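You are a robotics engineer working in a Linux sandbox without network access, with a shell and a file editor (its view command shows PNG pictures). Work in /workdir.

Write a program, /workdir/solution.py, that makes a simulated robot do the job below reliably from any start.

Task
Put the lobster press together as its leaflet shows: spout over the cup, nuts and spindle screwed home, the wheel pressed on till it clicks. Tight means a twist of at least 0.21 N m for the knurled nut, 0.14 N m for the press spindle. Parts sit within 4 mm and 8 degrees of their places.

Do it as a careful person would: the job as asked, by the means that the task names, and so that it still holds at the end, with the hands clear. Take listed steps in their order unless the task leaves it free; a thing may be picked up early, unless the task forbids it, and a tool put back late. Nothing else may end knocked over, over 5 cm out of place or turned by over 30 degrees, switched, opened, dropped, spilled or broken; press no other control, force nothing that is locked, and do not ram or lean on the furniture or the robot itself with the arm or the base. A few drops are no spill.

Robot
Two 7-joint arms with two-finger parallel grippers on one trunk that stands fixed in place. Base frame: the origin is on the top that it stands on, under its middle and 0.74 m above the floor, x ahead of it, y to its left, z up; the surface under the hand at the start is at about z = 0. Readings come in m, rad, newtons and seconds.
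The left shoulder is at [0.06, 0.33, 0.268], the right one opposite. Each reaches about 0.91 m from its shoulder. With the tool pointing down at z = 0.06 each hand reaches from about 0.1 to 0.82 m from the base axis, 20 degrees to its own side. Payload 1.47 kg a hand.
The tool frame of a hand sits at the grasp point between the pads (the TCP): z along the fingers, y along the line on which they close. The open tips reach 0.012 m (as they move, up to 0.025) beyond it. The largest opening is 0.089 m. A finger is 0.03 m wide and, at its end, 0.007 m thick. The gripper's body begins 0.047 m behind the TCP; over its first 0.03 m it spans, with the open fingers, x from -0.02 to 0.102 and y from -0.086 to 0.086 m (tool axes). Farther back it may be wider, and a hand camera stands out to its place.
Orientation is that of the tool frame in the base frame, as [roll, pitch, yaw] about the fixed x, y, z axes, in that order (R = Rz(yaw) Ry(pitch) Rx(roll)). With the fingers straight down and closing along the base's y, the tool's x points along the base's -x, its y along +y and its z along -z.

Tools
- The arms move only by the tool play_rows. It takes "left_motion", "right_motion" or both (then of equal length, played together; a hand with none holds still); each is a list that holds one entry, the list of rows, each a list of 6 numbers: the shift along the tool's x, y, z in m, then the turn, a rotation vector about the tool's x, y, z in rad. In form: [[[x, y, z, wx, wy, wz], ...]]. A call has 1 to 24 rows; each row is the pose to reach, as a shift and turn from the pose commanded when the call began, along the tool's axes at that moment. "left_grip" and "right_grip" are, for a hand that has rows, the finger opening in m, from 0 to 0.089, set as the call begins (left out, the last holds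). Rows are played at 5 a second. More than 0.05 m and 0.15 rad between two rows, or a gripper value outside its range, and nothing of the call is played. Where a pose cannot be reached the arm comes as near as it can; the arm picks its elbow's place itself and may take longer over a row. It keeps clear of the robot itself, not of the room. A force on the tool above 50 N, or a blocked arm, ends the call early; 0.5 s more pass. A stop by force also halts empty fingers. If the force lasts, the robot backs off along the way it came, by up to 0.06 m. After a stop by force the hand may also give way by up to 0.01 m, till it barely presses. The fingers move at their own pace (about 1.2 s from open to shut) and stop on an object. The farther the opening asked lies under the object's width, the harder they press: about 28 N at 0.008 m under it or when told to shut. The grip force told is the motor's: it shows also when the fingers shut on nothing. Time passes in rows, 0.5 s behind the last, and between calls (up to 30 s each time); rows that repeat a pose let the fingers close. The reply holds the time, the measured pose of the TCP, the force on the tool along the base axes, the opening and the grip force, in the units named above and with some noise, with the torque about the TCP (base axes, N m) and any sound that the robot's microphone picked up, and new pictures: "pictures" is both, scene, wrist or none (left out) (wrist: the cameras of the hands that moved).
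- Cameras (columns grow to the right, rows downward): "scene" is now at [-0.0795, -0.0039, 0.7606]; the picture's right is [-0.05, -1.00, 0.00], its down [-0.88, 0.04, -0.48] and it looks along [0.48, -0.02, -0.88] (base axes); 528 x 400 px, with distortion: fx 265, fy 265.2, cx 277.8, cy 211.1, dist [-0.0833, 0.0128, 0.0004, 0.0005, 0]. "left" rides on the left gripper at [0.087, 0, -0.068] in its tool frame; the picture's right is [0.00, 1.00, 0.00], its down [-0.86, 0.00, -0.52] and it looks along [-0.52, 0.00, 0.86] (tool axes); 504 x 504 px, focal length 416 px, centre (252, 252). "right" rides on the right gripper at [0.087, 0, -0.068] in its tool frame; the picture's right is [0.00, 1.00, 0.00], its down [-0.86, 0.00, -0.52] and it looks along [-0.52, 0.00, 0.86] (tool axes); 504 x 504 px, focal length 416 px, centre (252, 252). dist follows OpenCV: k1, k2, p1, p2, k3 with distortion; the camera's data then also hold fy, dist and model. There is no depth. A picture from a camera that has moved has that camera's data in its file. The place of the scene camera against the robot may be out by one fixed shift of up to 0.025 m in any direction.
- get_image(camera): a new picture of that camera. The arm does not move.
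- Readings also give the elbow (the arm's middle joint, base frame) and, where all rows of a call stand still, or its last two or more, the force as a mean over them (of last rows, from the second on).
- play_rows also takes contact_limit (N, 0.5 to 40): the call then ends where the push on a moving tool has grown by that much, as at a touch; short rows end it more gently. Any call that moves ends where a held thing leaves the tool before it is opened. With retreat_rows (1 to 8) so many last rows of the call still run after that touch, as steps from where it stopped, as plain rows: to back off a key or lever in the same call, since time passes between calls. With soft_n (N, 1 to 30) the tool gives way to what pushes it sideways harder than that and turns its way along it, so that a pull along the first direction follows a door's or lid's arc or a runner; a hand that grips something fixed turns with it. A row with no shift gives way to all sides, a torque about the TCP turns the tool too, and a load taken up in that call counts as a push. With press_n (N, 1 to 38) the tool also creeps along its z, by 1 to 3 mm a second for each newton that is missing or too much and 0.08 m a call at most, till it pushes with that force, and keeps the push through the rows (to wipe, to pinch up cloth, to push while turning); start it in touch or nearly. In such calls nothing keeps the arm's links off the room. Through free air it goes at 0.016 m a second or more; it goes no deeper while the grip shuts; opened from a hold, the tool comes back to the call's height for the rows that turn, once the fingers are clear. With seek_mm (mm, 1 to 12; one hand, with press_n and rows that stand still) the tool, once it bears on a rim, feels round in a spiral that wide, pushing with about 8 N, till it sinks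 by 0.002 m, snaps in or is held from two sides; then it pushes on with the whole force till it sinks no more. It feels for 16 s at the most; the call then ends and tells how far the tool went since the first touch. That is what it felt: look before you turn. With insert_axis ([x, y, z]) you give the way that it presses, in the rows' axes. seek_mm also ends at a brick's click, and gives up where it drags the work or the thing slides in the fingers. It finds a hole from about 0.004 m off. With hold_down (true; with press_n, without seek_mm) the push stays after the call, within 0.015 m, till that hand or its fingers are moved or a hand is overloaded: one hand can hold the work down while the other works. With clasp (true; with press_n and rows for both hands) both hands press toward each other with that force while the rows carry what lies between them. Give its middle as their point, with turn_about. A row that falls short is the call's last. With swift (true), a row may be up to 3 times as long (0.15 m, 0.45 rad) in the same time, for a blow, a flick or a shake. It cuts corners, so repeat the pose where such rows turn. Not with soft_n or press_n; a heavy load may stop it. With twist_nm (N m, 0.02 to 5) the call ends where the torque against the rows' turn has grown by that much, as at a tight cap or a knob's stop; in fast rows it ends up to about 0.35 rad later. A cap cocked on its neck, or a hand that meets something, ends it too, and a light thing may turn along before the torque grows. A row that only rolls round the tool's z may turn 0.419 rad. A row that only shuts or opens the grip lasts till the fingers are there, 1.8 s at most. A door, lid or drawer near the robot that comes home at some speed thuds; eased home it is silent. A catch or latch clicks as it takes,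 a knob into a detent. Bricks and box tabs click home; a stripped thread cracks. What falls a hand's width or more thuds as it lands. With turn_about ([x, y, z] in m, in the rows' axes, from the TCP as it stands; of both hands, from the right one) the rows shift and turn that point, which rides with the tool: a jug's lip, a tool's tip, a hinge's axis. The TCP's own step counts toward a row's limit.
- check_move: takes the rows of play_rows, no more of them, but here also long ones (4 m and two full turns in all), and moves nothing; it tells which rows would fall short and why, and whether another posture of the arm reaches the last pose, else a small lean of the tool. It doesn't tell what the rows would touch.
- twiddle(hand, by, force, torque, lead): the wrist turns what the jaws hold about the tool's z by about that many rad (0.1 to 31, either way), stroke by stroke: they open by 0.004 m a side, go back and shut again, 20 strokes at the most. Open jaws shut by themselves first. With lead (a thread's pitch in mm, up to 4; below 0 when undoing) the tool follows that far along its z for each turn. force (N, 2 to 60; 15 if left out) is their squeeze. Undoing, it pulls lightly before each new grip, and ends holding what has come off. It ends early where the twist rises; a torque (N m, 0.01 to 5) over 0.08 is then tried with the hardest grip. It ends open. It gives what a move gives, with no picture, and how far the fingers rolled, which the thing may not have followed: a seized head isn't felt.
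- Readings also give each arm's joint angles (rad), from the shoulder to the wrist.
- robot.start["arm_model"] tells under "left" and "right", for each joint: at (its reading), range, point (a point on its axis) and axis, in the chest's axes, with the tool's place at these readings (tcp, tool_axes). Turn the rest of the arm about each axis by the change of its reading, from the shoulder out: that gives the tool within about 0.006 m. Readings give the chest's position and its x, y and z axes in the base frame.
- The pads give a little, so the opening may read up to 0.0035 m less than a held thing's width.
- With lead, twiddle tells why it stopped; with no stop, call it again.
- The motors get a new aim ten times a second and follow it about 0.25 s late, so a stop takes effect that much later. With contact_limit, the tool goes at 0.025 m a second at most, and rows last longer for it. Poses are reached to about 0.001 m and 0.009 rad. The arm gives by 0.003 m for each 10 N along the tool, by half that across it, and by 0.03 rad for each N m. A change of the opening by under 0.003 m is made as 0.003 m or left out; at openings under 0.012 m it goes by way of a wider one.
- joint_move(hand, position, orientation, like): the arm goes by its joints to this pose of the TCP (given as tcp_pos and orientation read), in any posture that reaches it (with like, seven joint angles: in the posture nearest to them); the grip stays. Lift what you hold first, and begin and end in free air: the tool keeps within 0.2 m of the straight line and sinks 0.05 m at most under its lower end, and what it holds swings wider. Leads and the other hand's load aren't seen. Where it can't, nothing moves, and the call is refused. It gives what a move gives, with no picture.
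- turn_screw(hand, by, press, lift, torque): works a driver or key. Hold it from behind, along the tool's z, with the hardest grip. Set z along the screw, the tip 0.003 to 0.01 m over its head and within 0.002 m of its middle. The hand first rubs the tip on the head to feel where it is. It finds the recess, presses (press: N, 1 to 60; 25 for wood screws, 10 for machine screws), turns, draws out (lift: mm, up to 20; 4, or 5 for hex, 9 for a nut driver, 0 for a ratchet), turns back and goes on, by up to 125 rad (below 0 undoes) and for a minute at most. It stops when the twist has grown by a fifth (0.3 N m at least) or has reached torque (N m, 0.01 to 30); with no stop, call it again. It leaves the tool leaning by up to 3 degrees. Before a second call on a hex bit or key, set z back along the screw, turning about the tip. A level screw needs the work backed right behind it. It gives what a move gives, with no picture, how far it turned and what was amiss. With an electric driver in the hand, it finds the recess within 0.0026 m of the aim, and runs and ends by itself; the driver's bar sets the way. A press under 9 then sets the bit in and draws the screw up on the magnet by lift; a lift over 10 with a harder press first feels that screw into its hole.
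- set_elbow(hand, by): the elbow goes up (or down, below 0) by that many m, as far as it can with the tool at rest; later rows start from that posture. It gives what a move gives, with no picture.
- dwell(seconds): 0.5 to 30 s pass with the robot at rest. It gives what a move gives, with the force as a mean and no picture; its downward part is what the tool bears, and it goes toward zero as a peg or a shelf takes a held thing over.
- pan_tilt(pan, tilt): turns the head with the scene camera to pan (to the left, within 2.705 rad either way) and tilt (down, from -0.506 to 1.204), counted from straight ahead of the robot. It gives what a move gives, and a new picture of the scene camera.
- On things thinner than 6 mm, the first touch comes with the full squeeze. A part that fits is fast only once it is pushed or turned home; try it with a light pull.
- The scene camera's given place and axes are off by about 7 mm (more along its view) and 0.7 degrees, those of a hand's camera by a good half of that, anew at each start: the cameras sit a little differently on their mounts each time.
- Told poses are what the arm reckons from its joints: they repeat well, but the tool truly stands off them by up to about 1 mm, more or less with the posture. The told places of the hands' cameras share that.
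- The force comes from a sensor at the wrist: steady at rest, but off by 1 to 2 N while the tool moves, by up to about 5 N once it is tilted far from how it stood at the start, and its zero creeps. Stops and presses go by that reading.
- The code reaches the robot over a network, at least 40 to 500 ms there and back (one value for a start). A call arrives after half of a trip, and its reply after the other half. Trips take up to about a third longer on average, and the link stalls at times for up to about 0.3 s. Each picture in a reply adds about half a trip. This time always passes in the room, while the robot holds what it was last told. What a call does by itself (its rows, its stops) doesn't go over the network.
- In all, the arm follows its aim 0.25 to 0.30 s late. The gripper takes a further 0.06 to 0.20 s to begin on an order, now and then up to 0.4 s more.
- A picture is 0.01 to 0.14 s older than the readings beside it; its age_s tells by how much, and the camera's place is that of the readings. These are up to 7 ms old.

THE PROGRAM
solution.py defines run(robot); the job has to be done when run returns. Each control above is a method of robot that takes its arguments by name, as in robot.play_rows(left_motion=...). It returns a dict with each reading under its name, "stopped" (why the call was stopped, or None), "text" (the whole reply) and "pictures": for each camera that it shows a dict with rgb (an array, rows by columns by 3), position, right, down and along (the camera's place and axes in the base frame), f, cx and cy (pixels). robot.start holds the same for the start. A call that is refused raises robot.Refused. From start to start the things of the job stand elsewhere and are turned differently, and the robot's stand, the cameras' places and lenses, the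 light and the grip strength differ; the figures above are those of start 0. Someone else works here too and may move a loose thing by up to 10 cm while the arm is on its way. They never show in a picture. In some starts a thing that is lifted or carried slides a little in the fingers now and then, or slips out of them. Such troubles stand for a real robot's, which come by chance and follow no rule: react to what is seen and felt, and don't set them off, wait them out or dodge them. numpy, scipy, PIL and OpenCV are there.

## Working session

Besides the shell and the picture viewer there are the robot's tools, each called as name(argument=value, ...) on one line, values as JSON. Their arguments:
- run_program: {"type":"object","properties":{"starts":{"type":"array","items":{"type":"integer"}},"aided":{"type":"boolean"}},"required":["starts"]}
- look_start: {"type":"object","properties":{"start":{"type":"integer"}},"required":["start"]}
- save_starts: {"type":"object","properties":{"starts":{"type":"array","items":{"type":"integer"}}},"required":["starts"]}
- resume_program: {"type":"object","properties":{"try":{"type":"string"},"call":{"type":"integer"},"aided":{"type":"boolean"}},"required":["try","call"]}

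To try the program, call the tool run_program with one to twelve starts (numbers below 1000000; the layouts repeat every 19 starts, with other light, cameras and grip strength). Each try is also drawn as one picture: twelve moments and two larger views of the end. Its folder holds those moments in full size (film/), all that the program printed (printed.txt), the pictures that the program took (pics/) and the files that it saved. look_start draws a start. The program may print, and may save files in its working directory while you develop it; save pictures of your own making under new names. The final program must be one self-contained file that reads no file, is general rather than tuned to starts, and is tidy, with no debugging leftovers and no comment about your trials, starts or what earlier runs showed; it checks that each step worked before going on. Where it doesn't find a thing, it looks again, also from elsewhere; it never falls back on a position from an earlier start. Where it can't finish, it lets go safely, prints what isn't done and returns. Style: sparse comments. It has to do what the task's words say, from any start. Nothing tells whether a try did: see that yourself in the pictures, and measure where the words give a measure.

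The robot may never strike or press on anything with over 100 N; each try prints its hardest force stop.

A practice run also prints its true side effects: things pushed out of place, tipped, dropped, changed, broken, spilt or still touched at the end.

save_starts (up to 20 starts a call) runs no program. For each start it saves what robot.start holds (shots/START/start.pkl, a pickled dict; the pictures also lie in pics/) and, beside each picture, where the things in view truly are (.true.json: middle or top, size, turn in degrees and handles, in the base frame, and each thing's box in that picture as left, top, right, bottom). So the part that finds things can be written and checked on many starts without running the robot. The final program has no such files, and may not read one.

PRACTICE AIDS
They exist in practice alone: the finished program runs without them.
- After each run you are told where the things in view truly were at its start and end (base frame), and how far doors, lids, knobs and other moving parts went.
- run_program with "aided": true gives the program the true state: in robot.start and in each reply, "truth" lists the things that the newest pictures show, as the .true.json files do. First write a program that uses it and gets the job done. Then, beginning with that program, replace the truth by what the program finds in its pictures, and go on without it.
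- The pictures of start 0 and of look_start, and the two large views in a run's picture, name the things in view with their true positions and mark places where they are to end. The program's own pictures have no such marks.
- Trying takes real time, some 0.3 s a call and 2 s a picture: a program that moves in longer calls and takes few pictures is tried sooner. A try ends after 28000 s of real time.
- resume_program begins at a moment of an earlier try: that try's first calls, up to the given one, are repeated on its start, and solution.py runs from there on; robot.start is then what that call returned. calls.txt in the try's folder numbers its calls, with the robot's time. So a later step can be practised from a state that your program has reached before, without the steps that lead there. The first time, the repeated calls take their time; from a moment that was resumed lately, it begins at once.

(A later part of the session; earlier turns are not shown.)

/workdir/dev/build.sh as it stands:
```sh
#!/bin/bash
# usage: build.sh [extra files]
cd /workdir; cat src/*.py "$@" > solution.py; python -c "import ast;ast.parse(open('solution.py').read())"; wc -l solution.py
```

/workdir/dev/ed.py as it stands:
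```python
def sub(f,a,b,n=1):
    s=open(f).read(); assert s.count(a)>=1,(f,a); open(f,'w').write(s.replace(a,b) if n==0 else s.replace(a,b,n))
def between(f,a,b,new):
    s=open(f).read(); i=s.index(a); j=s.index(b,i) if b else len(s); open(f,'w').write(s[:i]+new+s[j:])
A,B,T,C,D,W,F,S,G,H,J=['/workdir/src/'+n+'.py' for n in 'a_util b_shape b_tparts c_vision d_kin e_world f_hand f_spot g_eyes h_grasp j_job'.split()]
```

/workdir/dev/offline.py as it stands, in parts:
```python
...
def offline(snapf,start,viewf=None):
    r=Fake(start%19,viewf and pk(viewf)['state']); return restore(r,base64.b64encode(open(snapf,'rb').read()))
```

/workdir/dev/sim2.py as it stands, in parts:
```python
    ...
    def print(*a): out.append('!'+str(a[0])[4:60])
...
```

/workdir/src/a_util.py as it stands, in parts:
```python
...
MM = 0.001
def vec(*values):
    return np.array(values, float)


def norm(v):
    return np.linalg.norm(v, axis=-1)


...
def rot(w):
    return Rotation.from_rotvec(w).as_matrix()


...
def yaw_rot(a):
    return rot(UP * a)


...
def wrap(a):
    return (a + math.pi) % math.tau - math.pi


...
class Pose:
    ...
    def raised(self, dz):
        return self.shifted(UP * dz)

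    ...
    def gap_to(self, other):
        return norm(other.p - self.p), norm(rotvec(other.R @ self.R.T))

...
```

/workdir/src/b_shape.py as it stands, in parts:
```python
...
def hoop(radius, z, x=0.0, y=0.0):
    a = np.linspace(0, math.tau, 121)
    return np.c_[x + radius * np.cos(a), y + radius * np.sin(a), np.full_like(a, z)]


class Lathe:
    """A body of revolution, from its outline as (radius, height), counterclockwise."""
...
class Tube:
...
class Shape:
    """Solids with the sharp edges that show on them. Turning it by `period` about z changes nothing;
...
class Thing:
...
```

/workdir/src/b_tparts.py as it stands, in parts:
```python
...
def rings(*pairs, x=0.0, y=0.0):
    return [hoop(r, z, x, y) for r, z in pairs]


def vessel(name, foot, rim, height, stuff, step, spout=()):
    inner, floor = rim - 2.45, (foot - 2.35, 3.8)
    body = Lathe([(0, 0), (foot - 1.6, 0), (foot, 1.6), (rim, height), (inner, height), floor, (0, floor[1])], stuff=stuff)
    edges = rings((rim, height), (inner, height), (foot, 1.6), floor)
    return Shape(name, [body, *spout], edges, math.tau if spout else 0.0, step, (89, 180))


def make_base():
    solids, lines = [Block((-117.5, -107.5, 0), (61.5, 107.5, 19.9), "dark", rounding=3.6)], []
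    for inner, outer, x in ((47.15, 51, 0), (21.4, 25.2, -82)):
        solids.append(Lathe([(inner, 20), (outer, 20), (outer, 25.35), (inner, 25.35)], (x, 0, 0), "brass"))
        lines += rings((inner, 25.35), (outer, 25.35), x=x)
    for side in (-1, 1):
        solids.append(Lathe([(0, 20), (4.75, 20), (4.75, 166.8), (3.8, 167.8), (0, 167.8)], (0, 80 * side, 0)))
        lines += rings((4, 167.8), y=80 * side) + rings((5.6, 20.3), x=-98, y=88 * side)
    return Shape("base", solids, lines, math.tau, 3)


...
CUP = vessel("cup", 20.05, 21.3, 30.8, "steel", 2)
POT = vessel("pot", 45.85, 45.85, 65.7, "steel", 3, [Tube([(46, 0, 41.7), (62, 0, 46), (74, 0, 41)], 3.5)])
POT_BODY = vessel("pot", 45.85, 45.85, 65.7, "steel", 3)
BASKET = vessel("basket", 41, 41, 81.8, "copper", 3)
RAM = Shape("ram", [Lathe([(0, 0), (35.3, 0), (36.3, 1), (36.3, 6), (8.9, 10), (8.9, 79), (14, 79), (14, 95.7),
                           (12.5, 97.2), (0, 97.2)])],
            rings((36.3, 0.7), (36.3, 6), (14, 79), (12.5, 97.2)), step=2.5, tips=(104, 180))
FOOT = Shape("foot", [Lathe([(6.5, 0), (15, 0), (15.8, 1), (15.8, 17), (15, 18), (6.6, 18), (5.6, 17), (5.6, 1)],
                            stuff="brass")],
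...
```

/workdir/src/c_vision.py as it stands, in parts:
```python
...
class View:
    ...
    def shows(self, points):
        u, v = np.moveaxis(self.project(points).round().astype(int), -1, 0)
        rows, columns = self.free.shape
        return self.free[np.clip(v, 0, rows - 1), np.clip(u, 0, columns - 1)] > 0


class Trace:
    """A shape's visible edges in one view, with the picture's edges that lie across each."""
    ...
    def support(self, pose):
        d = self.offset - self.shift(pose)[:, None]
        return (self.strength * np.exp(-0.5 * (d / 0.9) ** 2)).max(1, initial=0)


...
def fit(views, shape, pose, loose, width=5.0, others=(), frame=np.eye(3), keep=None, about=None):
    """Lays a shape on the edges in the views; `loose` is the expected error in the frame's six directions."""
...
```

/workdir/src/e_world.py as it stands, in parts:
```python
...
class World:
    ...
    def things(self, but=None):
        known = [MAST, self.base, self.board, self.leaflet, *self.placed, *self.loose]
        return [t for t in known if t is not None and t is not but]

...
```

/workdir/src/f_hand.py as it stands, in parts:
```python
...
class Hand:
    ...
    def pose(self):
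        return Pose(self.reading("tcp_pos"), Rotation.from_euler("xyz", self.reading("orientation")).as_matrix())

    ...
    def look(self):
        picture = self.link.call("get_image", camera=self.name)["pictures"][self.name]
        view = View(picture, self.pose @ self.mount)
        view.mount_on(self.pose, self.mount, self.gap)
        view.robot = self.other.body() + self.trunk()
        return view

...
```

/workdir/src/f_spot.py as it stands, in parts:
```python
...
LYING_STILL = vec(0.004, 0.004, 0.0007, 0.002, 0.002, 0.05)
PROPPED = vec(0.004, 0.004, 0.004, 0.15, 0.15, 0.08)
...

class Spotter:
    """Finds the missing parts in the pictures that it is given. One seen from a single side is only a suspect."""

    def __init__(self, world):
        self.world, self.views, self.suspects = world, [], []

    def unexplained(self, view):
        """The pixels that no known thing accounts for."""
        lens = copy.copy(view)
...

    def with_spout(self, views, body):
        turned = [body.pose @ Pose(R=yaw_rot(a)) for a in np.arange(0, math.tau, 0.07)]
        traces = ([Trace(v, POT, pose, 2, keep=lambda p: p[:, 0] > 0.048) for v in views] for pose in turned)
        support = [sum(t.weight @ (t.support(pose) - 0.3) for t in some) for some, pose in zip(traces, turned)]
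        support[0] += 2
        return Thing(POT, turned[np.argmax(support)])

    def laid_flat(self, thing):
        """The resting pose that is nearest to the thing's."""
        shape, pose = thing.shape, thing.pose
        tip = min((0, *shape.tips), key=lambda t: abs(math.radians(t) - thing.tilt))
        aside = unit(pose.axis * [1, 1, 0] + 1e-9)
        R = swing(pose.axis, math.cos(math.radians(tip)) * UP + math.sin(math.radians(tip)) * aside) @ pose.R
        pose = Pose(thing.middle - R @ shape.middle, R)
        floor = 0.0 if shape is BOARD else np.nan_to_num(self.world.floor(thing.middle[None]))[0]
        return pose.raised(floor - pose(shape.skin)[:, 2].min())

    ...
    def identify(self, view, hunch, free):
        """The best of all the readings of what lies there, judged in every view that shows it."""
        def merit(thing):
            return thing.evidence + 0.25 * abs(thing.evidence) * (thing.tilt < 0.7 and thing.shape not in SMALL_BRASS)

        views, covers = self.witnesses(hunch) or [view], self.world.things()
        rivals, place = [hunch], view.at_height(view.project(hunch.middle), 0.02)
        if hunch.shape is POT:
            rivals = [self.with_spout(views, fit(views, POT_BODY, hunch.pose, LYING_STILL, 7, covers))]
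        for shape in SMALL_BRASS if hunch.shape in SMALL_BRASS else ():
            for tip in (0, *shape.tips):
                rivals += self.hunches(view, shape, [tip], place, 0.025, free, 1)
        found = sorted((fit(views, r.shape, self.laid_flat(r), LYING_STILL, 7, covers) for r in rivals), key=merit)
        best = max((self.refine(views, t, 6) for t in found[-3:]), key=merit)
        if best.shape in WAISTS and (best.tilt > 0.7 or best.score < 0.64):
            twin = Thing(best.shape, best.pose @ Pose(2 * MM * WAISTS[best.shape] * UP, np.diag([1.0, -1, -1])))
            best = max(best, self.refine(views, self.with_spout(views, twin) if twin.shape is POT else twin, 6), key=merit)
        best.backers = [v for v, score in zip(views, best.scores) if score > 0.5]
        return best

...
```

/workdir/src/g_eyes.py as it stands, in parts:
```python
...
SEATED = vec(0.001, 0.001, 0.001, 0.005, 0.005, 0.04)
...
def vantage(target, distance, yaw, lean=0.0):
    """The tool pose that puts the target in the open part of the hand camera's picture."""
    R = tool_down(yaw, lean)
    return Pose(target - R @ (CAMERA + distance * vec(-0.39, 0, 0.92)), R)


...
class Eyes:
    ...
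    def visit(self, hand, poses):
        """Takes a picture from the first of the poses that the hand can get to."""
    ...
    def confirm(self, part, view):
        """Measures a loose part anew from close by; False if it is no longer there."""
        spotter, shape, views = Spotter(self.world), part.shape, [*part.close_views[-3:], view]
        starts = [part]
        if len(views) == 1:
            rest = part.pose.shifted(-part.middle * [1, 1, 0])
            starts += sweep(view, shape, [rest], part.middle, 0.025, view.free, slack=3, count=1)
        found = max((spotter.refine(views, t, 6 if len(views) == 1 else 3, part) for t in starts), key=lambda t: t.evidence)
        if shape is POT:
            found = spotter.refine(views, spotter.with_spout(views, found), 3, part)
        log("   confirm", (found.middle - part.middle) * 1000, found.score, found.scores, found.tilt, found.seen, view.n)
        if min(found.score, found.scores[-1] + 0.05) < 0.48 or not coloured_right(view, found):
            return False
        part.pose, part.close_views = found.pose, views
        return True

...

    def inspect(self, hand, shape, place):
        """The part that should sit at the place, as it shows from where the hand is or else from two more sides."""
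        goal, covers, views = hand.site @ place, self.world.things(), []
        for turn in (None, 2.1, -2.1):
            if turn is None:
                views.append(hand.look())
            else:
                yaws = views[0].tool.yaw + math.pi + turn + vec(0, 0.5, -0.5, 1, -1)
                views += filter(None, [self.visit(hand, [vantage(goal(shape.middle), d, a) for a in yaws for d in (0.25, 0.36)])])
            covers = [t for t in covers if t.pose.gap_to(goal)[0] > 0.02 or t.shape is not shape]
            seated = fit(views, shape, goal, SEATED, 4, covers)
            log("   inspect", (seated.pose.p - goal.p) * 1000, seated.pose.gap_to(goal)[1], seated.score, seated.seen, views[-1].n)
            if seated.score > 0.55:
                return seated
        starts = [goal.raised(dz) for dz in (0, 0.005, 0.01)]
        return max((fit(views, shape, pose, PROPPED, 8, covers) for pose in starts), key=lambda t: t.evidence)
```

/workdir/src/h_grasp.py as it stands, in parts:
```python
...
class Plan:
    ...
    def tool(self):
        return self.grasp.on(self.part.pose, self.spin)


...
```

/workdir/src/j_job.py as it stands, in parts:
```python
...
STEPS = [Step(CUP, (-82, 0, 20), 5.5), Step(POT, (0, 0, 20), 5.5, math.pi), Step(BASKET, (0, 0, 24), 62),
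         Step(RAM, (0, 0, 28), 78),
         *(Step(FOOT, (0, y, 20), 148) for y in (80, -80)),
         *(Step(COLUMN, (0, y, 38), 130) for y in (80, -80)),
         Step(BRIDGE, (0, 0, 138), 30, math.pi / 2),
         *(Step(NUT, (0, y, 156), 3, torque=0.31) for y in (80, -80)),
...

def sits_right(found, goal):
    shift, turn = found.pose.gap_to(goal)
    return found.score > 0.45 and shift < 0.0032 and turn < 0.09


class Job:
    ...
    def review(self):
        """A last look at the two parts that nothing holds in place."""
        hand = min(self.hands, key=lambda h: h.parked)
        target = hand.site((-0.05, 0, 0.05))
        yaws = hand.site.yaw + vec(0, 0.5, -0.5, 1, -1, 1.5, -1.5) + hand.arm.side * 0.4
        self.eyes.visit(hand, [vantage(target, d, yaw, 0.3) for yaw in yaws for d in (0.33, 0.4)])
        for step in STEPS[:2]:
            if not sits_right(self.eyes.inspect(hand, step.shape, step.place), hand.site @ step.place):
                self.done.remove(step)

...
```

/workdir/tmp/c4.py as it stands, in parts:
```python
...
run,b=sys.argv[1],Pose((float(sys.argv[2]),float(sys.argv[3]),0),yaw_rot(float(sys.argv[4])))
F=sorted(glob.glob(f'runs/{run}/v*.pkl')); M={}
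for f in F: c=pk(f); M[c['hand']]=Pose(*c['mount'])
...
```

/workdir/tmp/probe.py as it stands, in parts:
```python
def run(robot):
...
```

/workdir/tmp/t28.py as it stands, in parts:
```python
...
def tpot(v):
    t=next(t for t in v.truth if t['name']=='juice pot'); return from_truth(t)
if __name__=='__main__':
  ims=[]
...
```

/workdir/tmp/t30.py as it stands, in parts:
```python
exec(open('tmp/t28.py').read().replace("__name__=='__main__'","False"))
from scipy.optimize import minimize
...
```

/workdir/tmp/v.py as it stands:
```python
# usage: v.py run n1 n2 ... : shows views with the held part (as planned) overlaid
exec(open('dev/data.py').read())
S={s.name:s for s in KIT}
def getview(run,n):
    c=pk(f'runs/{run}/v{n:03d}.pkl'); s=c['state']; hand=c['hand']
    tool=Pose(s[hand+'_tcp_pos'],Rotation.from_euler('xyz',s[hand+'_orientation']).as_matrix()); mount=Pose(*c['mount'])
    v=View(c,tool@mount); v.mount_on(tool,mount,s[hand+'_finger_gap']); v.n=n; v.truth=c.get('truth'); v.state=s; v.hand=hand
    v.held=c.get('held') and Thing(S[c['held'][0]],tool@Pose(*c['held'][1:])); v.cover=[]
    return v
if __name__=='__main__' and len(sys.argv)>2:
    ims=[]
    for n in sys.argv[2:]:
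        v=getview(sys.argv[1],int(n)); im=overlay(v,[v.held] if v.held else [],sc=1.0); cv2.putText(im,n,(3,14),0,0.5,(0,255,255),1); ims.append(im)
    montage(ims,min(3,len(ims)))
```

View /workdir/tmp/a.png

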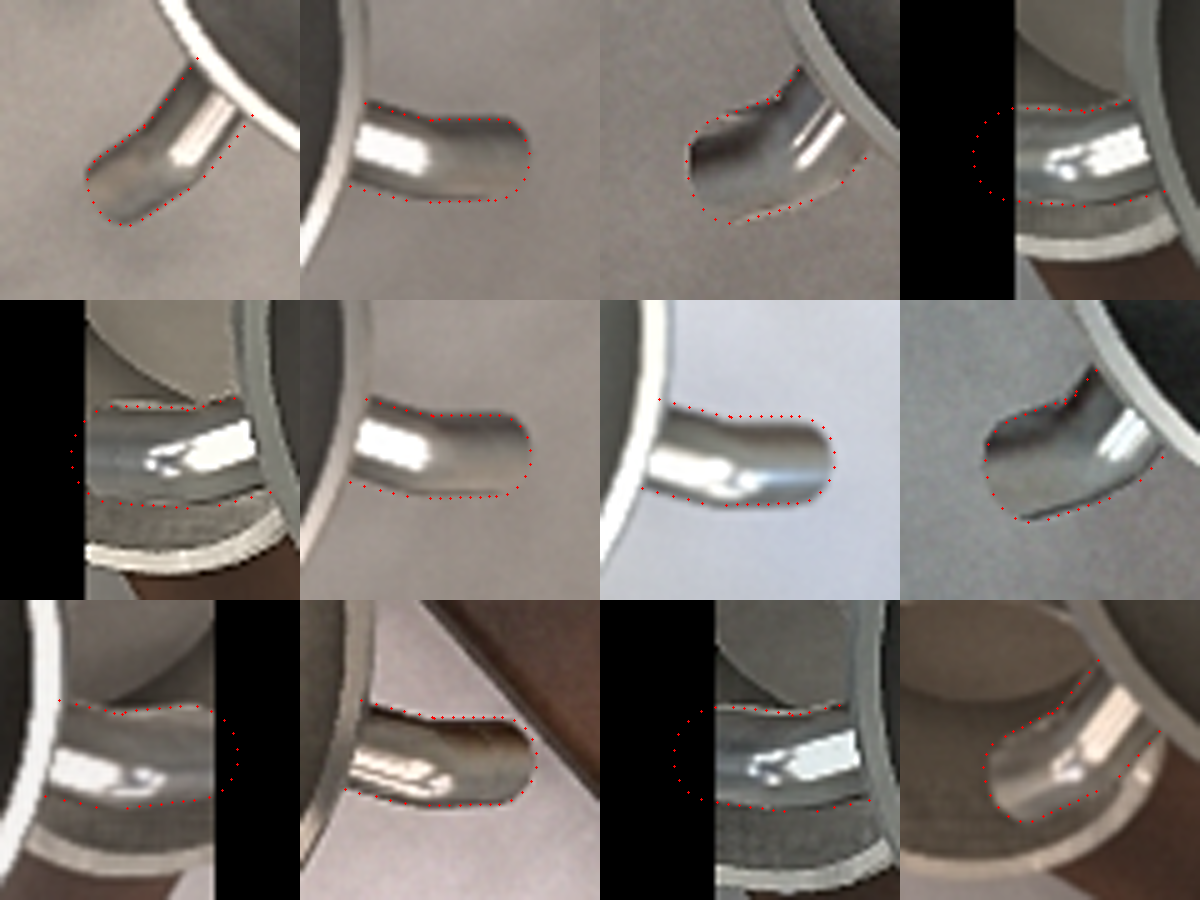

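```bash
cd /workdir && cp -r src tmp/src_bak5 && cat > tmp/e.py <<'E'
exec(open('dev/ed.py').read())
sub(T,'''def vessel(name, foot, rim, height, stuff, step, spout=()):''','''def vessel(name, foot, rim, height, stuff, step, spout=False):''')
sub(T,'''    return Shape(name, [body, *spout], edges, math.tau if spout else 0.0, step, (89, 180))''','''    if not spout:
        return Shape(name, [body], edges, 0.0, step, (89, 180))
    pipe, mouth = Tube([(46, 0, 42), (63, 0, 47), (74.1, 0, 43)], 4.3), Pose((74.1, 0, 43), rot([0, 1.92, 0]))
    return Shape(name, [body, pipe], [*edges, mouth(hoop(4.3, 0))], math.tau, step, (89, 180))''')
sub(T,'''POT = vessel("pot", 45.85, 45.85, 65.7, "steel", 3, [Tube([(46, 0, 41.7), (62, 0, 46), (74, 0, 41)], 3.5)])''','''POT = vessel("pot", 45.85, 45.85, 65.7, "steel", 2.5, spout=True)''')
E
python tmp/e.py; cat dev/all.py; cat > tmp/t31.py <<'E'
exec(open('tmp/t28.py').read().replace("__name__=='__main__'","False"))
import time
for run,*ns in D:
    out=[]
    for n in ns:
        v=getview(run,n); T=tpot(v)
        body=fit([v],POT_BODY,T.pose,vec(.002,.002,.001,.005,.005,.001),4)
        turned=[body.pose@Pose(R=yaw_rot(a)) for a in np.radians(np.arange(-16,16.1,1))]
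        tr=[Trace(v,POT,p,2,keep=lambda p:p[:,0]>0.048) for p in turned]; s=np.array([t.weight@(t.support(p)-0.3) for t,p in zip(tr,turned)])
        k=s.argmax(); far=np.abs(np.arange(33)-k)>3
        out.append(f'{k-16:3d} ({s.max():4.1f} 2nd {s[far].max():4.1f} /{len(tr[16].points):2d}/{tr[16].total:2d})')
    print(run.ljust(12),' | '.join(out))
E
timeout 570 python tmp/t31.py
```

```text
exec(open('/workdir/dev/viz.py').read())
for _f in sorted(glob.glob('/workdir/src/*.py')): exec(compile(open(_f).read(),_f,'exec'),globals())
TN={'juice pot':'pot','strainer basket':'basket','press ram':'ram','sauce cup':'cup','column foot':'foot','fluted column':'column','press bridge':'bridge','knurled nut':'nut','press spindle':'spindle','hand wheel':'wheel','lobster press leaflet':'leaflet','parts board':'board'}
def truth_of(i):
    seen={}
    for c in ['scene','left','right']:
        for t in json.load(open(f'/workdir/shots/{i}/pics/000_{c}.true.json'))['things']: seen[(t['name'],tuple(t['centre']))]=t
    return list(seen.values())
021_start1     0 (11.0 2nd  0.9 /24/24) |   0 ( 9.1 2nd -1.5 /20/20) |   1 ( 1.0 2nd  0.5 / 5/15) |   1 ( 5.6 2nd  3.8 /23/23)
021_start12    0 ( 7.4 2nd  0.8 /22/22) | -16 ( 0.0 2nd  0.0 / 0/16) | -16 ( 0.0 2nd  0.0 / 0/10) |  -7 ( 3.9 2nd  3.0 /13/21)
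021_start13    0 ( 7.9 2nd  1.1 /24/24) |   0 ( 4.3 2nd -0.5 /18/18) |  -2 ( 1.2 2nd  0.8 / 3/15) |   0 ( 9.3 2nd  3.0 /23/23)
021_start15    0 ( 8.9 2nd  1.2 /22/22) | -16 ( 0.0 2nd  0.0 / 0/15) | -16 ( 0.0 2nd  0.0 / 0/ 8) |   6 ( 3.4 2nd  2.6 /13/21)
021_start16    0 ( 9.3 2nd  0.6 /22/22) | -16 ( 0.0 2nd  0.0 / 0/14) | -16 ( 0.0 2nd  0.0 / 0/ 5) |  -5 ( 2.7 2nd  2.5 /10/21)
021_start2     1 ( 8.3 2nd  1.6 /23/23) | -16 ( 0.0 2nd  0.0 / 0/15) | -16 ( 0.0 2nd  0.0 / 0/ 8) |   0 ( 4.8 2nd  4.3 /16/21)
021_start4    -1 ( 8.9 2nd  3.2 /21/21) | -16 ( 0.0 2nd  0.0 / 0/14) | -16 ( 0.0 2nd  0.0 / 0/ 6) |  -8 ( 3.7 2nd  1.9 / 3/20)
021_start9     0 ( 6.9 2nd  0.7 /22/22) | -16 ( 0.0 2nd  0.0 / 0/15) | -16 ( 0.0 2nd  0.0 / 0/ 7) |  -7 ( 4.0 2nd  1.7 / 8/21)
023_start12    0 ( 7.9 2nd  0.8 /22/22) | -16 ( 0.0 2nd  0.0 / 0/17) | -16 ( 0.0 2nd  0.0 / 0/11) |   1 ( 5.6 2nd  2.5 /14/21)
023_start16    0 ( 8.6 2nd  1.6 /22/22) | -16 ( 0.0 2nd  0.0 / 0/14) | -16 ( 0.0 2nd  0.0 / 0/ 6) |  -5 ( 3.9 2nd  1.5 / 9/20)
023_start5     0 ( 6.7 2nd  0.5 /22/22) | -16 ( 0.0 2nd  0.0 / 0/14) | -16 ( 0.0 2nd  0.0 / 0/ 5) |  -8 ( 4.1 2nd  2.1 / 5/20)
024_start10    0 (11.2 2nd  1.1 /22/22) | -16 ( 0.0 2nd  0.0 / 0/15) | -16 ( 0.0 2nd  0.0 / 0/ 8) |   9 ( 3.4 2nd  1.4 / 9/21)
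024_start11    0 ( 9.2 2nd  0.7 /24/24) |   0 ( 7.4 2nd -1.1 /18/18) |   1 ( 1.9 2nd  0.7 / 5/15) |   0 ( 9.4 2nd  1.2 /23/23)
024_start12    0 ( 7.6 2nd  0.5 /22/22) | -16 ( 0.0 2nd  0.0 / 0/17) | -16 ( 0.0 2nd  0.0 / 0/10) |  -5 ( 3.9 2nd  3.3 /16/21)
024_start14    0 (11.6 2nd  2.0 /22/22) | -16 ( 0.0 2nd  0.0 / 0/19) | -16 ( 0.0 2nd  0.0 / 0/ 9) |  -8 ( 4.7 2nd  3.5 /13/21)
024_start17    0 (10.0 2nd -0.2 /22/22) | -16 ( 0.0 2nd  0.0 / 0/14) | -16 ( 0.0 2nd  0.0 / 0/ 5) |  -7 ( 2.5 2nd  1.2 / 6/20)
024_start18    0 ( 8.4 2nd  2.1 /29/29) |   1 ( 0.7 2nd  0.0 / 1/29) | -16 ( 0.0 2nd  0.0 / 0/30) |   0 ( 5.4 2nd  1.3 /16/29)
024_start2     1 ( 9.1 2nd  2.3 /22/22) | -16 ( 0.0 2nd  0.0 / 0/15) | -16 ( 0.0 2nd  0.0 / 0/ 8) |   6 ( 6.3 2nd  4.5 /13/21)
024_start3     0 ( 9.1 2nd  1.3 /24/24) |   0 ( 7.1 2nd  0.2 /19/19) |   1 ( 2.1 2nd  1.2 / 6/14) |   0 ( 9.2 2nd  1.6 /22/22)
024_start6     0 (10.7 2nd -0.9 /29/29) |  -3 ( 1.9 2nd  1.3 / 6/29) | -16 ( 0.0 2nd  0.0 / 0/29) |   0 ( 8.0 2nd  0.3 /29/29)
024_start7     0 (11.9 2nd  2.1 /23/23) |   0 ( 5.7 2nd -1.2 /18/18) |   8 ( 0.7 2nd  0.0 / 0/14) |  -1 ( 6.3 2nd  1.4 /22/22)
024_start8     0 (12.3 2nd  0.3 /29/29) |   0 ( 1.4 2nd  0.7 / 4/29) | -16 ( 0.0 2nd  0.0 / 0/29) |  -1 ( 7.4 2nd  0.6 /29/29)
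024_start9    -1 ( 6.4 2nd -0.8 /22/22) | -16 ( 0.0 2nd  0.0 / 0/15) | -16 ( 0.0 2nd  0.0 / 0/ 7) |  -8 ( 5.7 2nd  1.5 / 7/21)
```

```bash
cd /workdir && for d in runs/024_*; do echo $d; tail -n 7 $d/log.txt | cut -c1-200 | grep inspect; done; cat tmp/t27.py; python tmp/t27.py
```

```text
runs/024_start10
   inspect [0.1342, 0.6514, -0.1212] 0.005 0.713 1.0 72
   inspect [-0.6948, -0.0232, 0.2624] 0.002 0.741 0.89 74
   inspect [-0.6021, -0.8483, 0.1402] 0.057 0.636 0.594 75
runs/024_start11
   inspect [-0.5529, -0.13, 0.063] 0.003 0.775 0.895 72
   inspect [-0.5824, -0.9844, -0.2406] 0.013 0.681 0.582 73
runs/024_start12
   inspect [0.4299, -0.4364, 0.4161] 0.007 0.728 1.0 64
   inspect [-0.0165, 0.3359, 0.1573] 0.003 0.775 0.895 66
   inspect [-0.5496, 0.3882, 0.1869] 0.035 0.69 0.603 67
runs/024_start14
   inspect [-0.1641, 0.2199, 0.2729] 0.002 0.731 1.0 71
   inspect [0.0847, -0.4195, 0.054] 0.003 0.786 0.971 73
   inspect [-0.0787, -0.5298, 0.2117] 0.015 0.683 0.613 74
runs/024_start17
   inspect [0.424, 0.0825, 0.2588] 0.006 0.793 1.0 64
   inspect [0.1745, 0.2873, 0.5093] 0.002 0.755 0.919 66
   inspect [-0.6988, 0.8399, 0.1222] 0.019 0.687 0.58 67
runs/024_start18
runs/024_start2
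   inspect [0.1717, -0.5746, -0.0261] 0.013 0.757 1.0 72
   inspect [-0.3306, 0.1837, -0.3745] 0.004 0.768 0.962 74
   inspect [-0.5654, -0.4676, -0.1079] 0.022 0.678 0.634 75
runs/024_start3
   inspect [-1.1, 0.8, -0.3] 0.003 0.754 0.871 70
   inspect [-1.0, -0.1, 0.2] 0.019 0.699 0.596 71
runs/024_start6
   inspect [-0.8178, -0.6858, -0.0303] 0.003 0.788 0.89 73
   inspect [-0.1145, 0.4428, -0.1745] 0.028 0.654 0.604 74
runs/024_start7
runs/024_start8
   inspect [0.3062, -0.9489, 0.5905] 0.003 0.756 0.909 78
   inspect [0.2, -1.6, 0.7] 0.079 0.634 0.598 79
runs/024_start9
   inspect [0.3669, -0.2636, 0.2039] 0.002 0.721 1.0 77
   inspect [0.0813, 0.5806, 0.0792] 0.003 0.768 0.9 79
   inspect [-0.5489, 0.5319, 0.2381] 0.025 0.703 0.604 80
import pickle,glob,sys,math,numpy as np
for d in sorted(glob.glob('runs/02[34]_*')):
    out=[]
    for f in sorted(glob.glob(d+'/v*.pkl')):
        c=pickle.load(open(f,'rb'))
        for t in c.get('truth') or []:
            if t['name']=='juice pot' and t['centre'][2]>0.045:
                o=(t['yaw'],'H' if c['held'] and c['held'][0]=='pot' else '')
                if not out or out[-1][1:]!=o: out.append((int(f[-7:-4]),*o))
    s=pickle.load(open(sorted(glob.glob(d+'/s[0-9]*.pkl') or [f])[0],'rb'))
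    if 'base' in s: R=s['base'][1][1]; print(d[5:],round(math.degrees(math.atan2(R[1,0],R[0,0]))-90,1),out)
023_start12 -90.1 [(16, -87.0, 'H'), (17, -87.0, '')]
023_start16 -89.9 [(17, -90.0, 'H'), (18, -90.0, '')]
023_start5 -90.0 [(17, -90.0, 'H'), (18, -90.0, '')]
024_start10 -90.0 [(17, -94.0, 'H'), (18, -93.0, '')]
024_start11 -89.9 [(18, -90.0, 'H'), (19, -90.0, '')]
024_start12 -90.0 [(16, -88.0, 'H'), (17, -89.0, '')]
024_start14 -90.1 [(15, -90.0, 'H'), (16, -89.0, '')]
024_start17 -89.9 [(16, -90.0, 'H'), (17, -91.0, ''), (21, -90.0, '')]
024_start18 -90.0 [(16, -90.0, 'H'), (17, -89.0, '')]
024_start2 -89.9 [(21, -92.0, 'H'), (22, -92.0, '')]
024_start3 -90.0 [(16, -90.0, 'H'), (17, -90.0, '')]
024_start6 -90.0 [(16, -88.0, 'H'), (17, -87.0, ''), (21, -88.0, ''), (25, -89.0, '')]
024_start7 -90.0 [(17, -90.0, 'H'), (18, -90.0, '')]
024_start8 -90.0 [(20, -94.0, 'H'), (21, -94.0, '')]
024_start9 -90.0 [(25, -89.0, 'H'), (26, -89.0, '')]
```

```bash
cd /workdir && cat > tmp/e.py <<'E'
exec(open('dev/ed.py').read())
between(T,'def vessel(','def make_base','''def vessel(name, foot, rim, height, stuff, step):
    inner, floor = rim - 2.45, (foot - 2.35, 3.8)
    body = Lathe([(0, 0), (foot - 1.6, 0), (foot, 1.6), (rim, height), (inner, height), floor, (0, floor[1])], stuff=stuff)
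    return Shape(name, [body], rings((rim, height), (inner, height), (foot, 1.6), floor), 0.0, step, (89, 180))


''')
between(T,'POT = vessel','BASKET = ','''POT_BODY = vessel("pot", 45.85, 45.85, 65.7, "steel", 3)
SPOUT = Shape("spout", [Tube([(47, 0, 42.3), (63, 0, 47), (74.1, 0, 43)], 4.3)],
              [Pose((74.1, 0, 43), rot([0, 1.92, 0]))(hoop(4.3, 0))], math.tau)
POT = Shape("pot", POT_BODY.solids + SPOUT.solids, [line / MM for line in POT_BODY.lines + SPOUT.lines],
            math.tau, 3, POT_BODY.tips)
''')
between(S,'    def with_spout','    def laid_flat','')
sub(S,'''class Spotter:''','''def with_spout(views, pose):
    """The pot, turned about its axis to where the views show the spout; unturned if they don't."""
    body, step = Thing(POT_BODY, pose), 0.07 * min(norm(view.pose.p - pose.p) for view in views)
    turned = [pose @ Pose(R=yaw_rot(a)) for a in np.arange(0, math.tau, step)]
    traces = ([Trace(view, SPOUT, p, 2, [body]) for view in views] for p in turned)
    support = [sum(t.weight @ (t.support(p) - 0.3) for t in some) for some, p in zip(traces, turned)]
    support[0] += 2
    return Thing(POT, turned[np.argmax(support)])


class Spotter:''')
sub(S,'self.with_spout(views, fit(views, POT_BODY, hunch.pose, LYING_STILL, 7, covers))','with_spout(views, fit(views, POT_BODY, hunch.pose, LYING_STILL, 7, covers).pose)')
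sub(S,'self.with_spout(views, twin)','with_spout(views, twin.pose)')
sub(G,'spotter.with_spout(views, found)','with_spout(views, found.pose)')
E
python tmp/e.py; grep -n "keep" src/*.py; cat > tmp/t32.py <<'E'
exec(open('tmp/t28.py').read().replace("__name__=='__main__'","False"))
import time
def log(*a): pass
rng=np.random.default_rng(0)
for run,*ns in D:
    job,more=offline(sorted(glob.glob(f'runs/{run}/s[0-9]*.pkl'))[0],int(run.split('start')[1])%19)
    job.world.loose=[t for t in job.world.loose if t.shape not in (POT,CUP)]
    v=getview(run,ns[0]); T=tpot(v); part=Thing(POT,T.pose@Pose(rng.normal(0,0.001,3)*[1,1,0],yaw_rot(rng.normal(0,0.1)))); job.world.loose.append(part); out=[]
    t0=time.process_time()
    for n in ns[:2]:
        v=getview(run,n); ok=job.eyes.confirm(part,v); out.append(f'{ok} {math.degrees(wrap(part.pose.yaw-T.pose.yaw)):5.1f}')
    t1=time.process_time()-t0
    n=max(int(f[-7:-4]) for f in glob.glob(f'runs/{run}/v*.pkl')); v=getview(run,n); ts=[t for t in v.truth or [] if t['name']=='juice pot' and t['centre'][2]>0.045]
    if ts and any(t['name']=='hand wheel' and t['centre'][2]>0.17 for t in v.truth):
        T=tpot(v); b=fit([v],POT_BODY,T.pose@Pose(R=yaw_rot(0.2)),SEATED,4); f=with_spout([v],b.pose); g=fit([v],POT,f.pose,SEATED,3)
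        out.append(f'last {math.degrees(wrap(f.pose.yaw-T.pose.yaw)):5.1f} {math.degrees(wrap(g.pose.yaw-T.pose.yaw)):5.1f}')
    print(run.ljust(12),' | '.join(out),round(t1,1))
E
timeout 570 python tmp/t32.py
```

```text
src/b_shape.py:195:            keep = (d >= -0.3 * MM) & (t < last[open_])
src/b_shape.py:196:            open_, t = open_[keep], t[keep]
src/c_vision.py:115:    def __init__(self, view, shape, pose, width, others=(), keep=None):
src/c_vision.py:117:        if keep is not None:
src/c_vision.py:118:            points, along = points[keep(points)], along[keep(points)]
src/c_vision.py:176:def fit(views, shape, pose, loose, width=5.0, others=(), frame=np.eye(3), keep=None, about=None):
src/c_vision.py:183:        traces = [Trace(v, shape, now, math.ceil(2.2 * spreads[0] + 1), others, keep) for v in views]
src/h_grasp.py:194:        """A way to take off a loose neighbour that keeps the fingers from the part."""
021_start1   True  -0.1 | True  -0.1 | last   1.2   1.2 1.5
021_start12  True   0.4 | True   0.3 1.4
021_start13  True   0.2 | True   0.1 | last  -0.1   0.6 1.4
021_start15  True   0.4 | True   0.1 | last   1.2   0.8 1.4
021_start16  True   0.3 | True   0.1 1.6
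021_start2   True   0.6 | True   0.6 | last  -1.5  -2.4 1.4
021_start4   True  -4.6 | True   0.2 | last -81.1 -81.2 1.4
021_start9   True  -0.4 | True  -0.5 1.6
023_start12  True   0.4 | True   0.3 1.4
023_start16  True   0.4 | True   0.4 | last  48.5  48.3 1.5
023_start5   True  -0.4 | True  -0.4 | last  -0.1  -0.1 1.5
024_start10  True   0.2 | True   0.3 | last   1.3   0.9 1.5
024_start11  True  -0.3 | True  -0.3 | last   1.4   1.7 1.8
024_start12  True   0.3 | True   0.4 | last  -1.6  -1.8 1.5
024_start14  True  -0.1 | True  -0.7 | last   0.4   0.9 1.6
024_start17  True  -0.2 | True  -0.1 | last  -0.2  -0.3 1.5
024_start18  True  -0.2 | True  -0.3 1.8
024_start2   True   0.6 | True   0.5 | last   1.7   2.0 1.5
024_start3   True  -0.0 | True   0.1 | last   0.4  -0.1 1.5
024_start6   True   0.2 | True   0.5 | last   2.2   1.4 1.6
024_start7   True   0.3 | True   0.3 1.5
024_start8   True  -0.1 | True  -0.4 | last  -0.1   0.2 1.5
024_start9   True  -0.5 | True  -0.6 | last   1.8   0.7 1.5
```

```bash
cd /workdir && cat > tmp/e.py <<'E'
exec(open('dev/ed.py').read())
sub(C,'others=(), keep=None):','others=()):')
sub(C,'''        if keep is not None:
            points, along = points[keep(points)], along[keep(points)]
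''','')
sub(C,'frame=np.eye(3), keep=None, about=None','frame=np.eye(3), about=None')
sub(C,'others, keep) for v in views]','others) for v in views]')
between(G,'    def inspect(',None,'''    def face(self, hand):
        """A picture of the press from the front, where the spout shows."""
        yaws = hand.site.yaw + vec(0, 0.5, -0.5, 1, -1, 1.5, -1.5) + hand.arm.side * 0.4
        return self.visit(hand, [vantage(hand.site((-0.05, 0, 0.05)), d, yaw, 0.3) for yaw in yaws for d in (0.33, 0.4)])

    def inspect(self, hand, shape, place):
        """The part that should sit at the place, as it shows from near the hand or else from two more sides."""
        goal, views = hand.site @ place, [shape is POT and self.face(hand) or hand.look()]
        covers = [t for t in self.world.things() if t.pose.gap_to(goal)[0] > 0.02 or t.shape is not shape]
        for turn in (0, 2.1, -2.1):
            if turn:
                yaws = views[0].tool.yaw + math.pi + turn + vec(0, 0.5, -0.5, 1, -1)
                views += filter(None, [self.visit(hand, [vantage(goal(shape.middle), d, a) for a in yaws for d in (0.25, 0.36)])])
            seated = fit(views, shape, goal, SEATED, 4, covers)
            if shape is POT:
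                seated = fit(views, shape, with_spout(views, seated.pose, covers).pose, SEATED, 3, covers)
            log("   inspect", (seated.pose.p - goal.p) * 1000, seated.pose.gap_to(goal)[1], seated.score, seated.seen, views[-1].n)
            if seated.score > 0.55:
                return seated
        starts = [goal.raised(dz) for dz in (0, 0.005, 0.01)]
        return max((fit(views, shape, pose, PROPPED, 8, covers) for pose in starts), key=lambda t: t.evidence)
''')
sub(S,'def with_spout(views, pose):','def with_spout(views, pose, covers=()):')
sub(S,'Trace(view, SPOUT, p, 2, [body])','Trace(view, SPOUT, p, 2, [body, *covers])')
between(J,'        target = hand.site((-0.05','            if not sits_right(self.eyes.inspect','        for step in STEPS[1::-1]:\n')
E
python tmp/e.py; sed -n '/def review/,/def withdraw/p' src/j_job.py; cat > tmp/t33.py <<'E'
exec(open('tmp/t28.py').read().replace("__name__=='__main__'","False"))
import time
def log(*a): pass
rng=np.random.default_rng(0)
for run,*ns in D:
    if not run.startswith('024'): continue
    job,more=offline(sorted(glob.glob(f'runs/{run}/s[0-9]*.pkl'))[-1],int(run.split('start')[1])%19)
    n=max(int(f[-7:-4]) for f in glob.glob(f'runs/{run}/v*.pkl')); v=getview(run,n); ts=[t for t in v.truth or [] if t['name']=='juice pot' and t['centre'][2]>0.045]
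    if ts and any(t['name']=='hand wheel' and t['centre'][2]>0.17 for t in v.truth):
        hand=next(h for h in job.hands if h.name==v.hand); job.eyes.face=lambda h:v; t0=time.process_time(); out=[]
        for a in (0,0.15,1.5):
            f=job.eyes.inspect(hand,POT,STEPS[1].place@Pose(R=yaw_rot(a))); out.append(round(math.degrees(wrap(f.pose.yaw-tpot(v).pose.yaw)),1))
        print(run,out,round(f.score,2),round((time.process_time()-t0)/3,1))
E
timeout 570 python tmp/t33.py
```

```text
    def review(self):
        """A last look at the two parts that nothing holds in place."""
        hand = min(self.hands, key=lambda h: h.parked)
        for step in STEPS[1::-1]:
            if not sits_right(self.eyes.inspect(hand, step.shape, step.place), hand.site @ step.place):
                self.done.remove(step)

    def withdraw(self):
024_start10 [0.8, 0.8, 0.8] 0.63 0.8
024_start11 [1.7, 1.8, 1.7] 0.69 0.7
024_start12 [-1.8, 2.0, 2.0] 0.69 0.7
024_start14 [0.8, 0.8, 0.8] 0.68 0.7
024_start17 [2.2, 2.2, -0.5] 0.67 0.8
024_start2 [-0.6, -0.6, 2.1] 0.68 0.7
024_start3 [-2.0, 5.7, -0.1] 0.69 0.7
024_start6 [-0.5, 1.0, 1.2] 0.64 0.7
024_start8 [0.1, 0.0, 0.1] 0.62 0.7
024_start9 [-0.9, 0.1, -0.9] 0.69 0.8
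```

```bash
cd /workdir && cat > tmp/e.py <<'E'
exec(open('dev/ed.py').read())
sub(J,'''def sits_right(found, goal):
    shift, turn = found.pose.gap_to(goal)
    return found.score > 0.45 and shift < 0.0032 and turn < 0.09''','''def sits_right(found, goal, leeway=1.0):
    shift, turn = found.pose.gap_to(goal)
    return found.score > 0.45 and shift < 0.0032 * leeway and turn < 0.1 * leeway''')
sub(J,'hand.site @ step.place):\n                self.done.remove','hand.site @ step.place, 1.25):\n                self.done.remove')
E
python tmp/e.py; grep -h -B3 -A2 "freed\|sought" runs/024_*/log.txt | cut -c1-220 | head -80; (timeout 280 python dev/sim2.py 7 18 | tail -8) & (timeout 280 python dev/sim2.py 11 3.2 | tail -8); wait
```

```text
    entered # 288 t 611.4 [0.2, 0.5, 19.6] [-0.0, 4.0, 2.0] F [-0.3, -0.4, -2.4] gap 30.0 []
    slid # 289 t 613.0 [0.8, 0.3, 13.6] [-7.0, 1.0, -3.0] F [0.5, -0.4, -2.5] gap 30.0 ['stopped in row 3']
  call 290 play_rows t 621.4 stopped in row 4 (left hand): it sank and bears again, or is held from two sides; the commanded pose is now the measured one None
    freed # 290 t 621.4 [-0.8, 0.7, -0.3] [23.0, 6.0, -2.0] F [0.2, -1.6, -1.2] gap 30.0 ['the left tool went since the first touch: [-0.0014, 0.0005, -0.0032]', 'stopped in row 4 (left hand): it sank and bears again, or
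    slid # 291 t 622.9 [0.0, 0.6, -0.2] [23.0, 6.0, -2.0] F [0.7, -0.9, -1.8] gap 30.0 ['stopped in row 2']
   inspect [0.1, 1.5, 0.8] 0.004 0.736 0.944 53
--
    entered # 271 t 489.0 [-0.4, -0.2, 19.3] [2.0, 2.0, 3.0] F [1.2, 1.1, -2.4] gap 30.0 ['stops so far: 4, the hardest at 70 N']
    slid # 272 t 490.2 [-0.1, -0.1, 18.0] [2.0, -0.0, 3.0] F [0.8, 1.3, -1.4] gap 30.0 ['stops so far: 4, the hardest at 70 N', 'stopped in row 3']
  call 273 play_rows t 495.1 stopped in row 4 (left hand): it sank and bears again, or is held from two sides; the commanded pose is now the measured one None
    freed # 273 t 495.1 [-0.1, 1.3, -0.0] [4.0, 4.0, 3.0] F [1.2, 0.8, -1.9] gap 30.0 ['the left tool went since the first touch: [-0.0004, 0.0015, -0.018]', 'stops so far: 4, the hardest at 70 N', 'stopped in row 4 (lef
    slid # 274 t 496.3 [0.4, 0.8, -0.0] [2.0, 4.0, 3.0] F [1.5, 1.0, -1.7] gap 30.0 ['stops so far: 4, the hardest at 70 N', 'stopped in row 2']
   inspect [0.2, 1.2, 0.8] 0.002 0.791 0.66 51
--
   inhand [-0.7, -0.1, 1.1] [2.6, -1.3, -1.8] 0.759 47.233 35
   TRUE-before [-0.8428, 0.9107, 0.7474] TRUE-est [-0.7, 1.0, 0.2] tilt true 180 est 0.2
    entered # 190 t 387.0 [0.4, 0.6, 145.4] [-0.0, -6.0, 1.0] F [-0.8, 0.6, -0.8] gap 31.4 ['stopped in row 6']
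    sought # 191 t 399.7 [0.5, -0.1, 65.5] [-4.0, -7.0, -4.0] F [0.0, -3.0, -0.2] gap 31.1 []
    slid # 193 t 404.6 [0.4, -0.2, 0.0] [1.0, -8.0, -0.0] F [0.2, -1.9, 0.3] gap 31.1 ['stopped in row 5']
   inspect [0.25, 0.2205, -0.093] 0.003 0.799 0.923 36
--
    entered # 290 t 605.3 [-0.2, -0.6, 20.2] [-4.0, -2.0, -2.0] F [0.7, 1.8, -2.7] gap 30.0 []
    slid # 291 t 606.8 [-0.2, -0.7, 17.4] [-4.0, -2.0, -2.0] F [0.4, 1.6, -2.5] gap 30.0 ['stopped in row 3']
  call 292 play_rows t 610.5 stopped in row 4 (right hand): it sank and bears again, or is held from two sides; the commanded pose is now the measured one None
    freed # 292 t 610.5 [-0.7, -0.5, -0.7] [-5.0, 1.0, -2.0] F [0.7, 1.7, -2.4] gap 30.0 ['the right tool went since the first touch: [-0.001, 0.0002, -0.018]', 'stopped in row 4 (right hand): it sank and bears again, or
    slid # 293 t 611.9 [-0.5, -0.5, -0.6] [-5.0, 1.0, 0.0] F [0.2, 1.7, -2.5] gap 30.0 ['stopped in row 2']
   inspect [-0.6215, 0.821, 0.4015] 0.001 0.929 0.644 53
--
   TRUE-before [0.707, 0.5578, 0.0639] TRUE-est [0.0506, 0.7001, 0.0774] tilt true 1 est 0.5
    entered # 123 t 271.9 [0.8, 0.2, 67.1] [-1.0, -8.0, -0.0] F [0.0, 0.2, -1.6] gap 27.6 []
    slid # 125 t 277.0 [0.5, 0.3, 4.5] [-3.0, -4.0, 1.0] F [0.0, 0.3, -1.5] gap 27.6 ['stopped in row 4']
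    freed # 126 t 294.5 [-0.1, 0.9, 3.9] [6.0, -6.0, 2.0] F [0.9, -1.6, 5.7] gap 27.6 ['the right tool went since the first touch: [-0.001, 0.0007, -0.0002]']
    slid # 127 t 295.9 [-0.6, 1.6, 4.3] [6.0, -6.0, 5.0] F [0.0, -0.7, 0.1] gap 27.6 ['stopped in row 3']
    freed # 129 t 298.6 [-1.5, 1.1, 4.6] [4.0, -6.0, 3.0] F [0.3, 0.0, -2.0] gap 27.6 []
    slid # 130 t 300.3 [-1.2, 1.5, 4.5] [6.0, -4.0, 3.0] F [0.0, -0.1, -1.9] gap 27.6 ['stopped in row 4']
    freed # 131 t 317.8 [0.3, 3.7, 4.0] [9.0, -6.0, -11.0] F [-1.5, -0.8, 6.2] gap 27.6 ['the right tool went since the first touch: [0.0005, 0.0017, -0.0001]']
    slid # 132 t 319.5 [0.1, 2.9, 4.2] [6.0, -6.0, 5.0] F [0.3, -0.3, -1.5] gap 27.6 ['stopped in row 4']
    freed # 134 t 322.1 [0.0, 1.8, 4.4] [6.0, -6.0, 5.0] F [-0.1, -0.1, -1.8] gap 27.6 []
   inspect [0.847, 0.8359, 0.3525] 0.001 0.596 0.634 25
== foot left cost 3.512 lean 0.6 True # 137
--
   TRUE-before [-0.5, -1.0, -3.0] TRUE-est [-0.7, -0.9, -2.9] tilt true 1 est 0.6
    entered # 75 t 191.0 [1.1, -0.1, 3.2] [1.0, 5.0, 1.0] F [-0.3, 0.4, -0.1] gap 41.2 ['stopped in row 6']
  call 76 play_rows t 198.8 stopped in row 4 (left hand): it sank and bears again, or is held from two sides; the commanded pose is now the measured one None
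    sought # 76 t 198.8 [2.3, 1.7, -1.3] [-2.0, 5.0, 14.0] F [-0.8, 0.3, 1.1] gap 41.2 ['the left tool went since the first touch: [0.0012, 0.0018, -0.0042]', 'stopped in row 4 (left hand): it sank and bears again, or is
   inspect [1.6, -0.9, -0.5] 0.004 0.81 0.867 17
== pot left cost 0.842 lean 0.0 True # 79
--
    entered # 312 t 593.6 [0.6, -0.4, 20.6] [1.0, 1.0, -4.0] F [-0.8, -0.2, -3.3] gap 30.0 []
    slid # 313 t 595.3 [0.4, -0.9, 9.5] [3.0, -1.0, -1.0] F [-0.2, -3.3, -3.1] gap 30.0 ['stopped in row 4']
  call 314 play_rows t 600.4 stopped in row 4 (left hand): it sank and bears again, or is held from two sides; the commanded pose is now the measured one None
    freed # 314 t 600.4 [0.1, -1.0, 8.8] [-0.0, -4.0, -14.0] F [0.2, -0.6, -2.8] gap 30.0 ['the left tool went since the first touch: [-0.0007, -0.0001, -0.0005]', 'stopped in row 4 (left hand): it sank and bears again, 
    slid # 315 t 601.8 [0.1, -0.9, 8.8] [-2.0, -4.0, -12.0] F [0.4, 0.1, -3.2] gap 30.0 ['stopped in row 2']
    freed # 317 t 603.9 [0.1, -0.9, 8.8] [-2.0, -1.0, -11.0] F [-0.9, -0.5, -6.0] gap 30.0 []
    slid # 318 t 604.9 [0.1, -0.9, 8.8] [-4.0, -0.0, -13.0] F [-4.6, 2.8, 1.5] gap 30.0 []
  call 319 play_rows t 612.8 stopped in row 4 (left hand): it sank and bears again, or is held from two sides; the commanded pose is now the measured one None
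    freed # 319 t 612.8 [0.1, 0.4, -0.6] [-85.0, -12.0, -42.0] F [-0.8, -0.4, -3.1] gap 31.2 ['the left tool went since the first touch: [-0.0001, 0.0015, -0.0094]', 'stopped in row 4 (left hand): it sank and bears again
    slid # 320 t 613.9 [0.1, 0.3, -0.7] [-84.0, -12.0, -42.0] F [-1.2, -0.5, -3.3] gap 31.2 ['stopped in row 2']
   inspect [0.2063, -0.9182, 0.5724] 0.008 0.709 0.93 58
7 0 ok |  | cpu 15
18 0 ok |  | cpu 18
11 0 ok |  | cpu 28
3 2 ok | cup r0.9 !cup: is no longer where it was. cup r1.5 2s; colu r0.2 !column: DROP0 [  41. -264.]. 6s; brid l0.9 !bridge: DROP0 [-100. -274.]. brid l0.7 !bridge: is no longer where it was. brid l2.1 1s; | cpu 27
```

```bash
cd /workdir && dev/build.sh dev/hooks.py
```

```text
2298 solution.py
```

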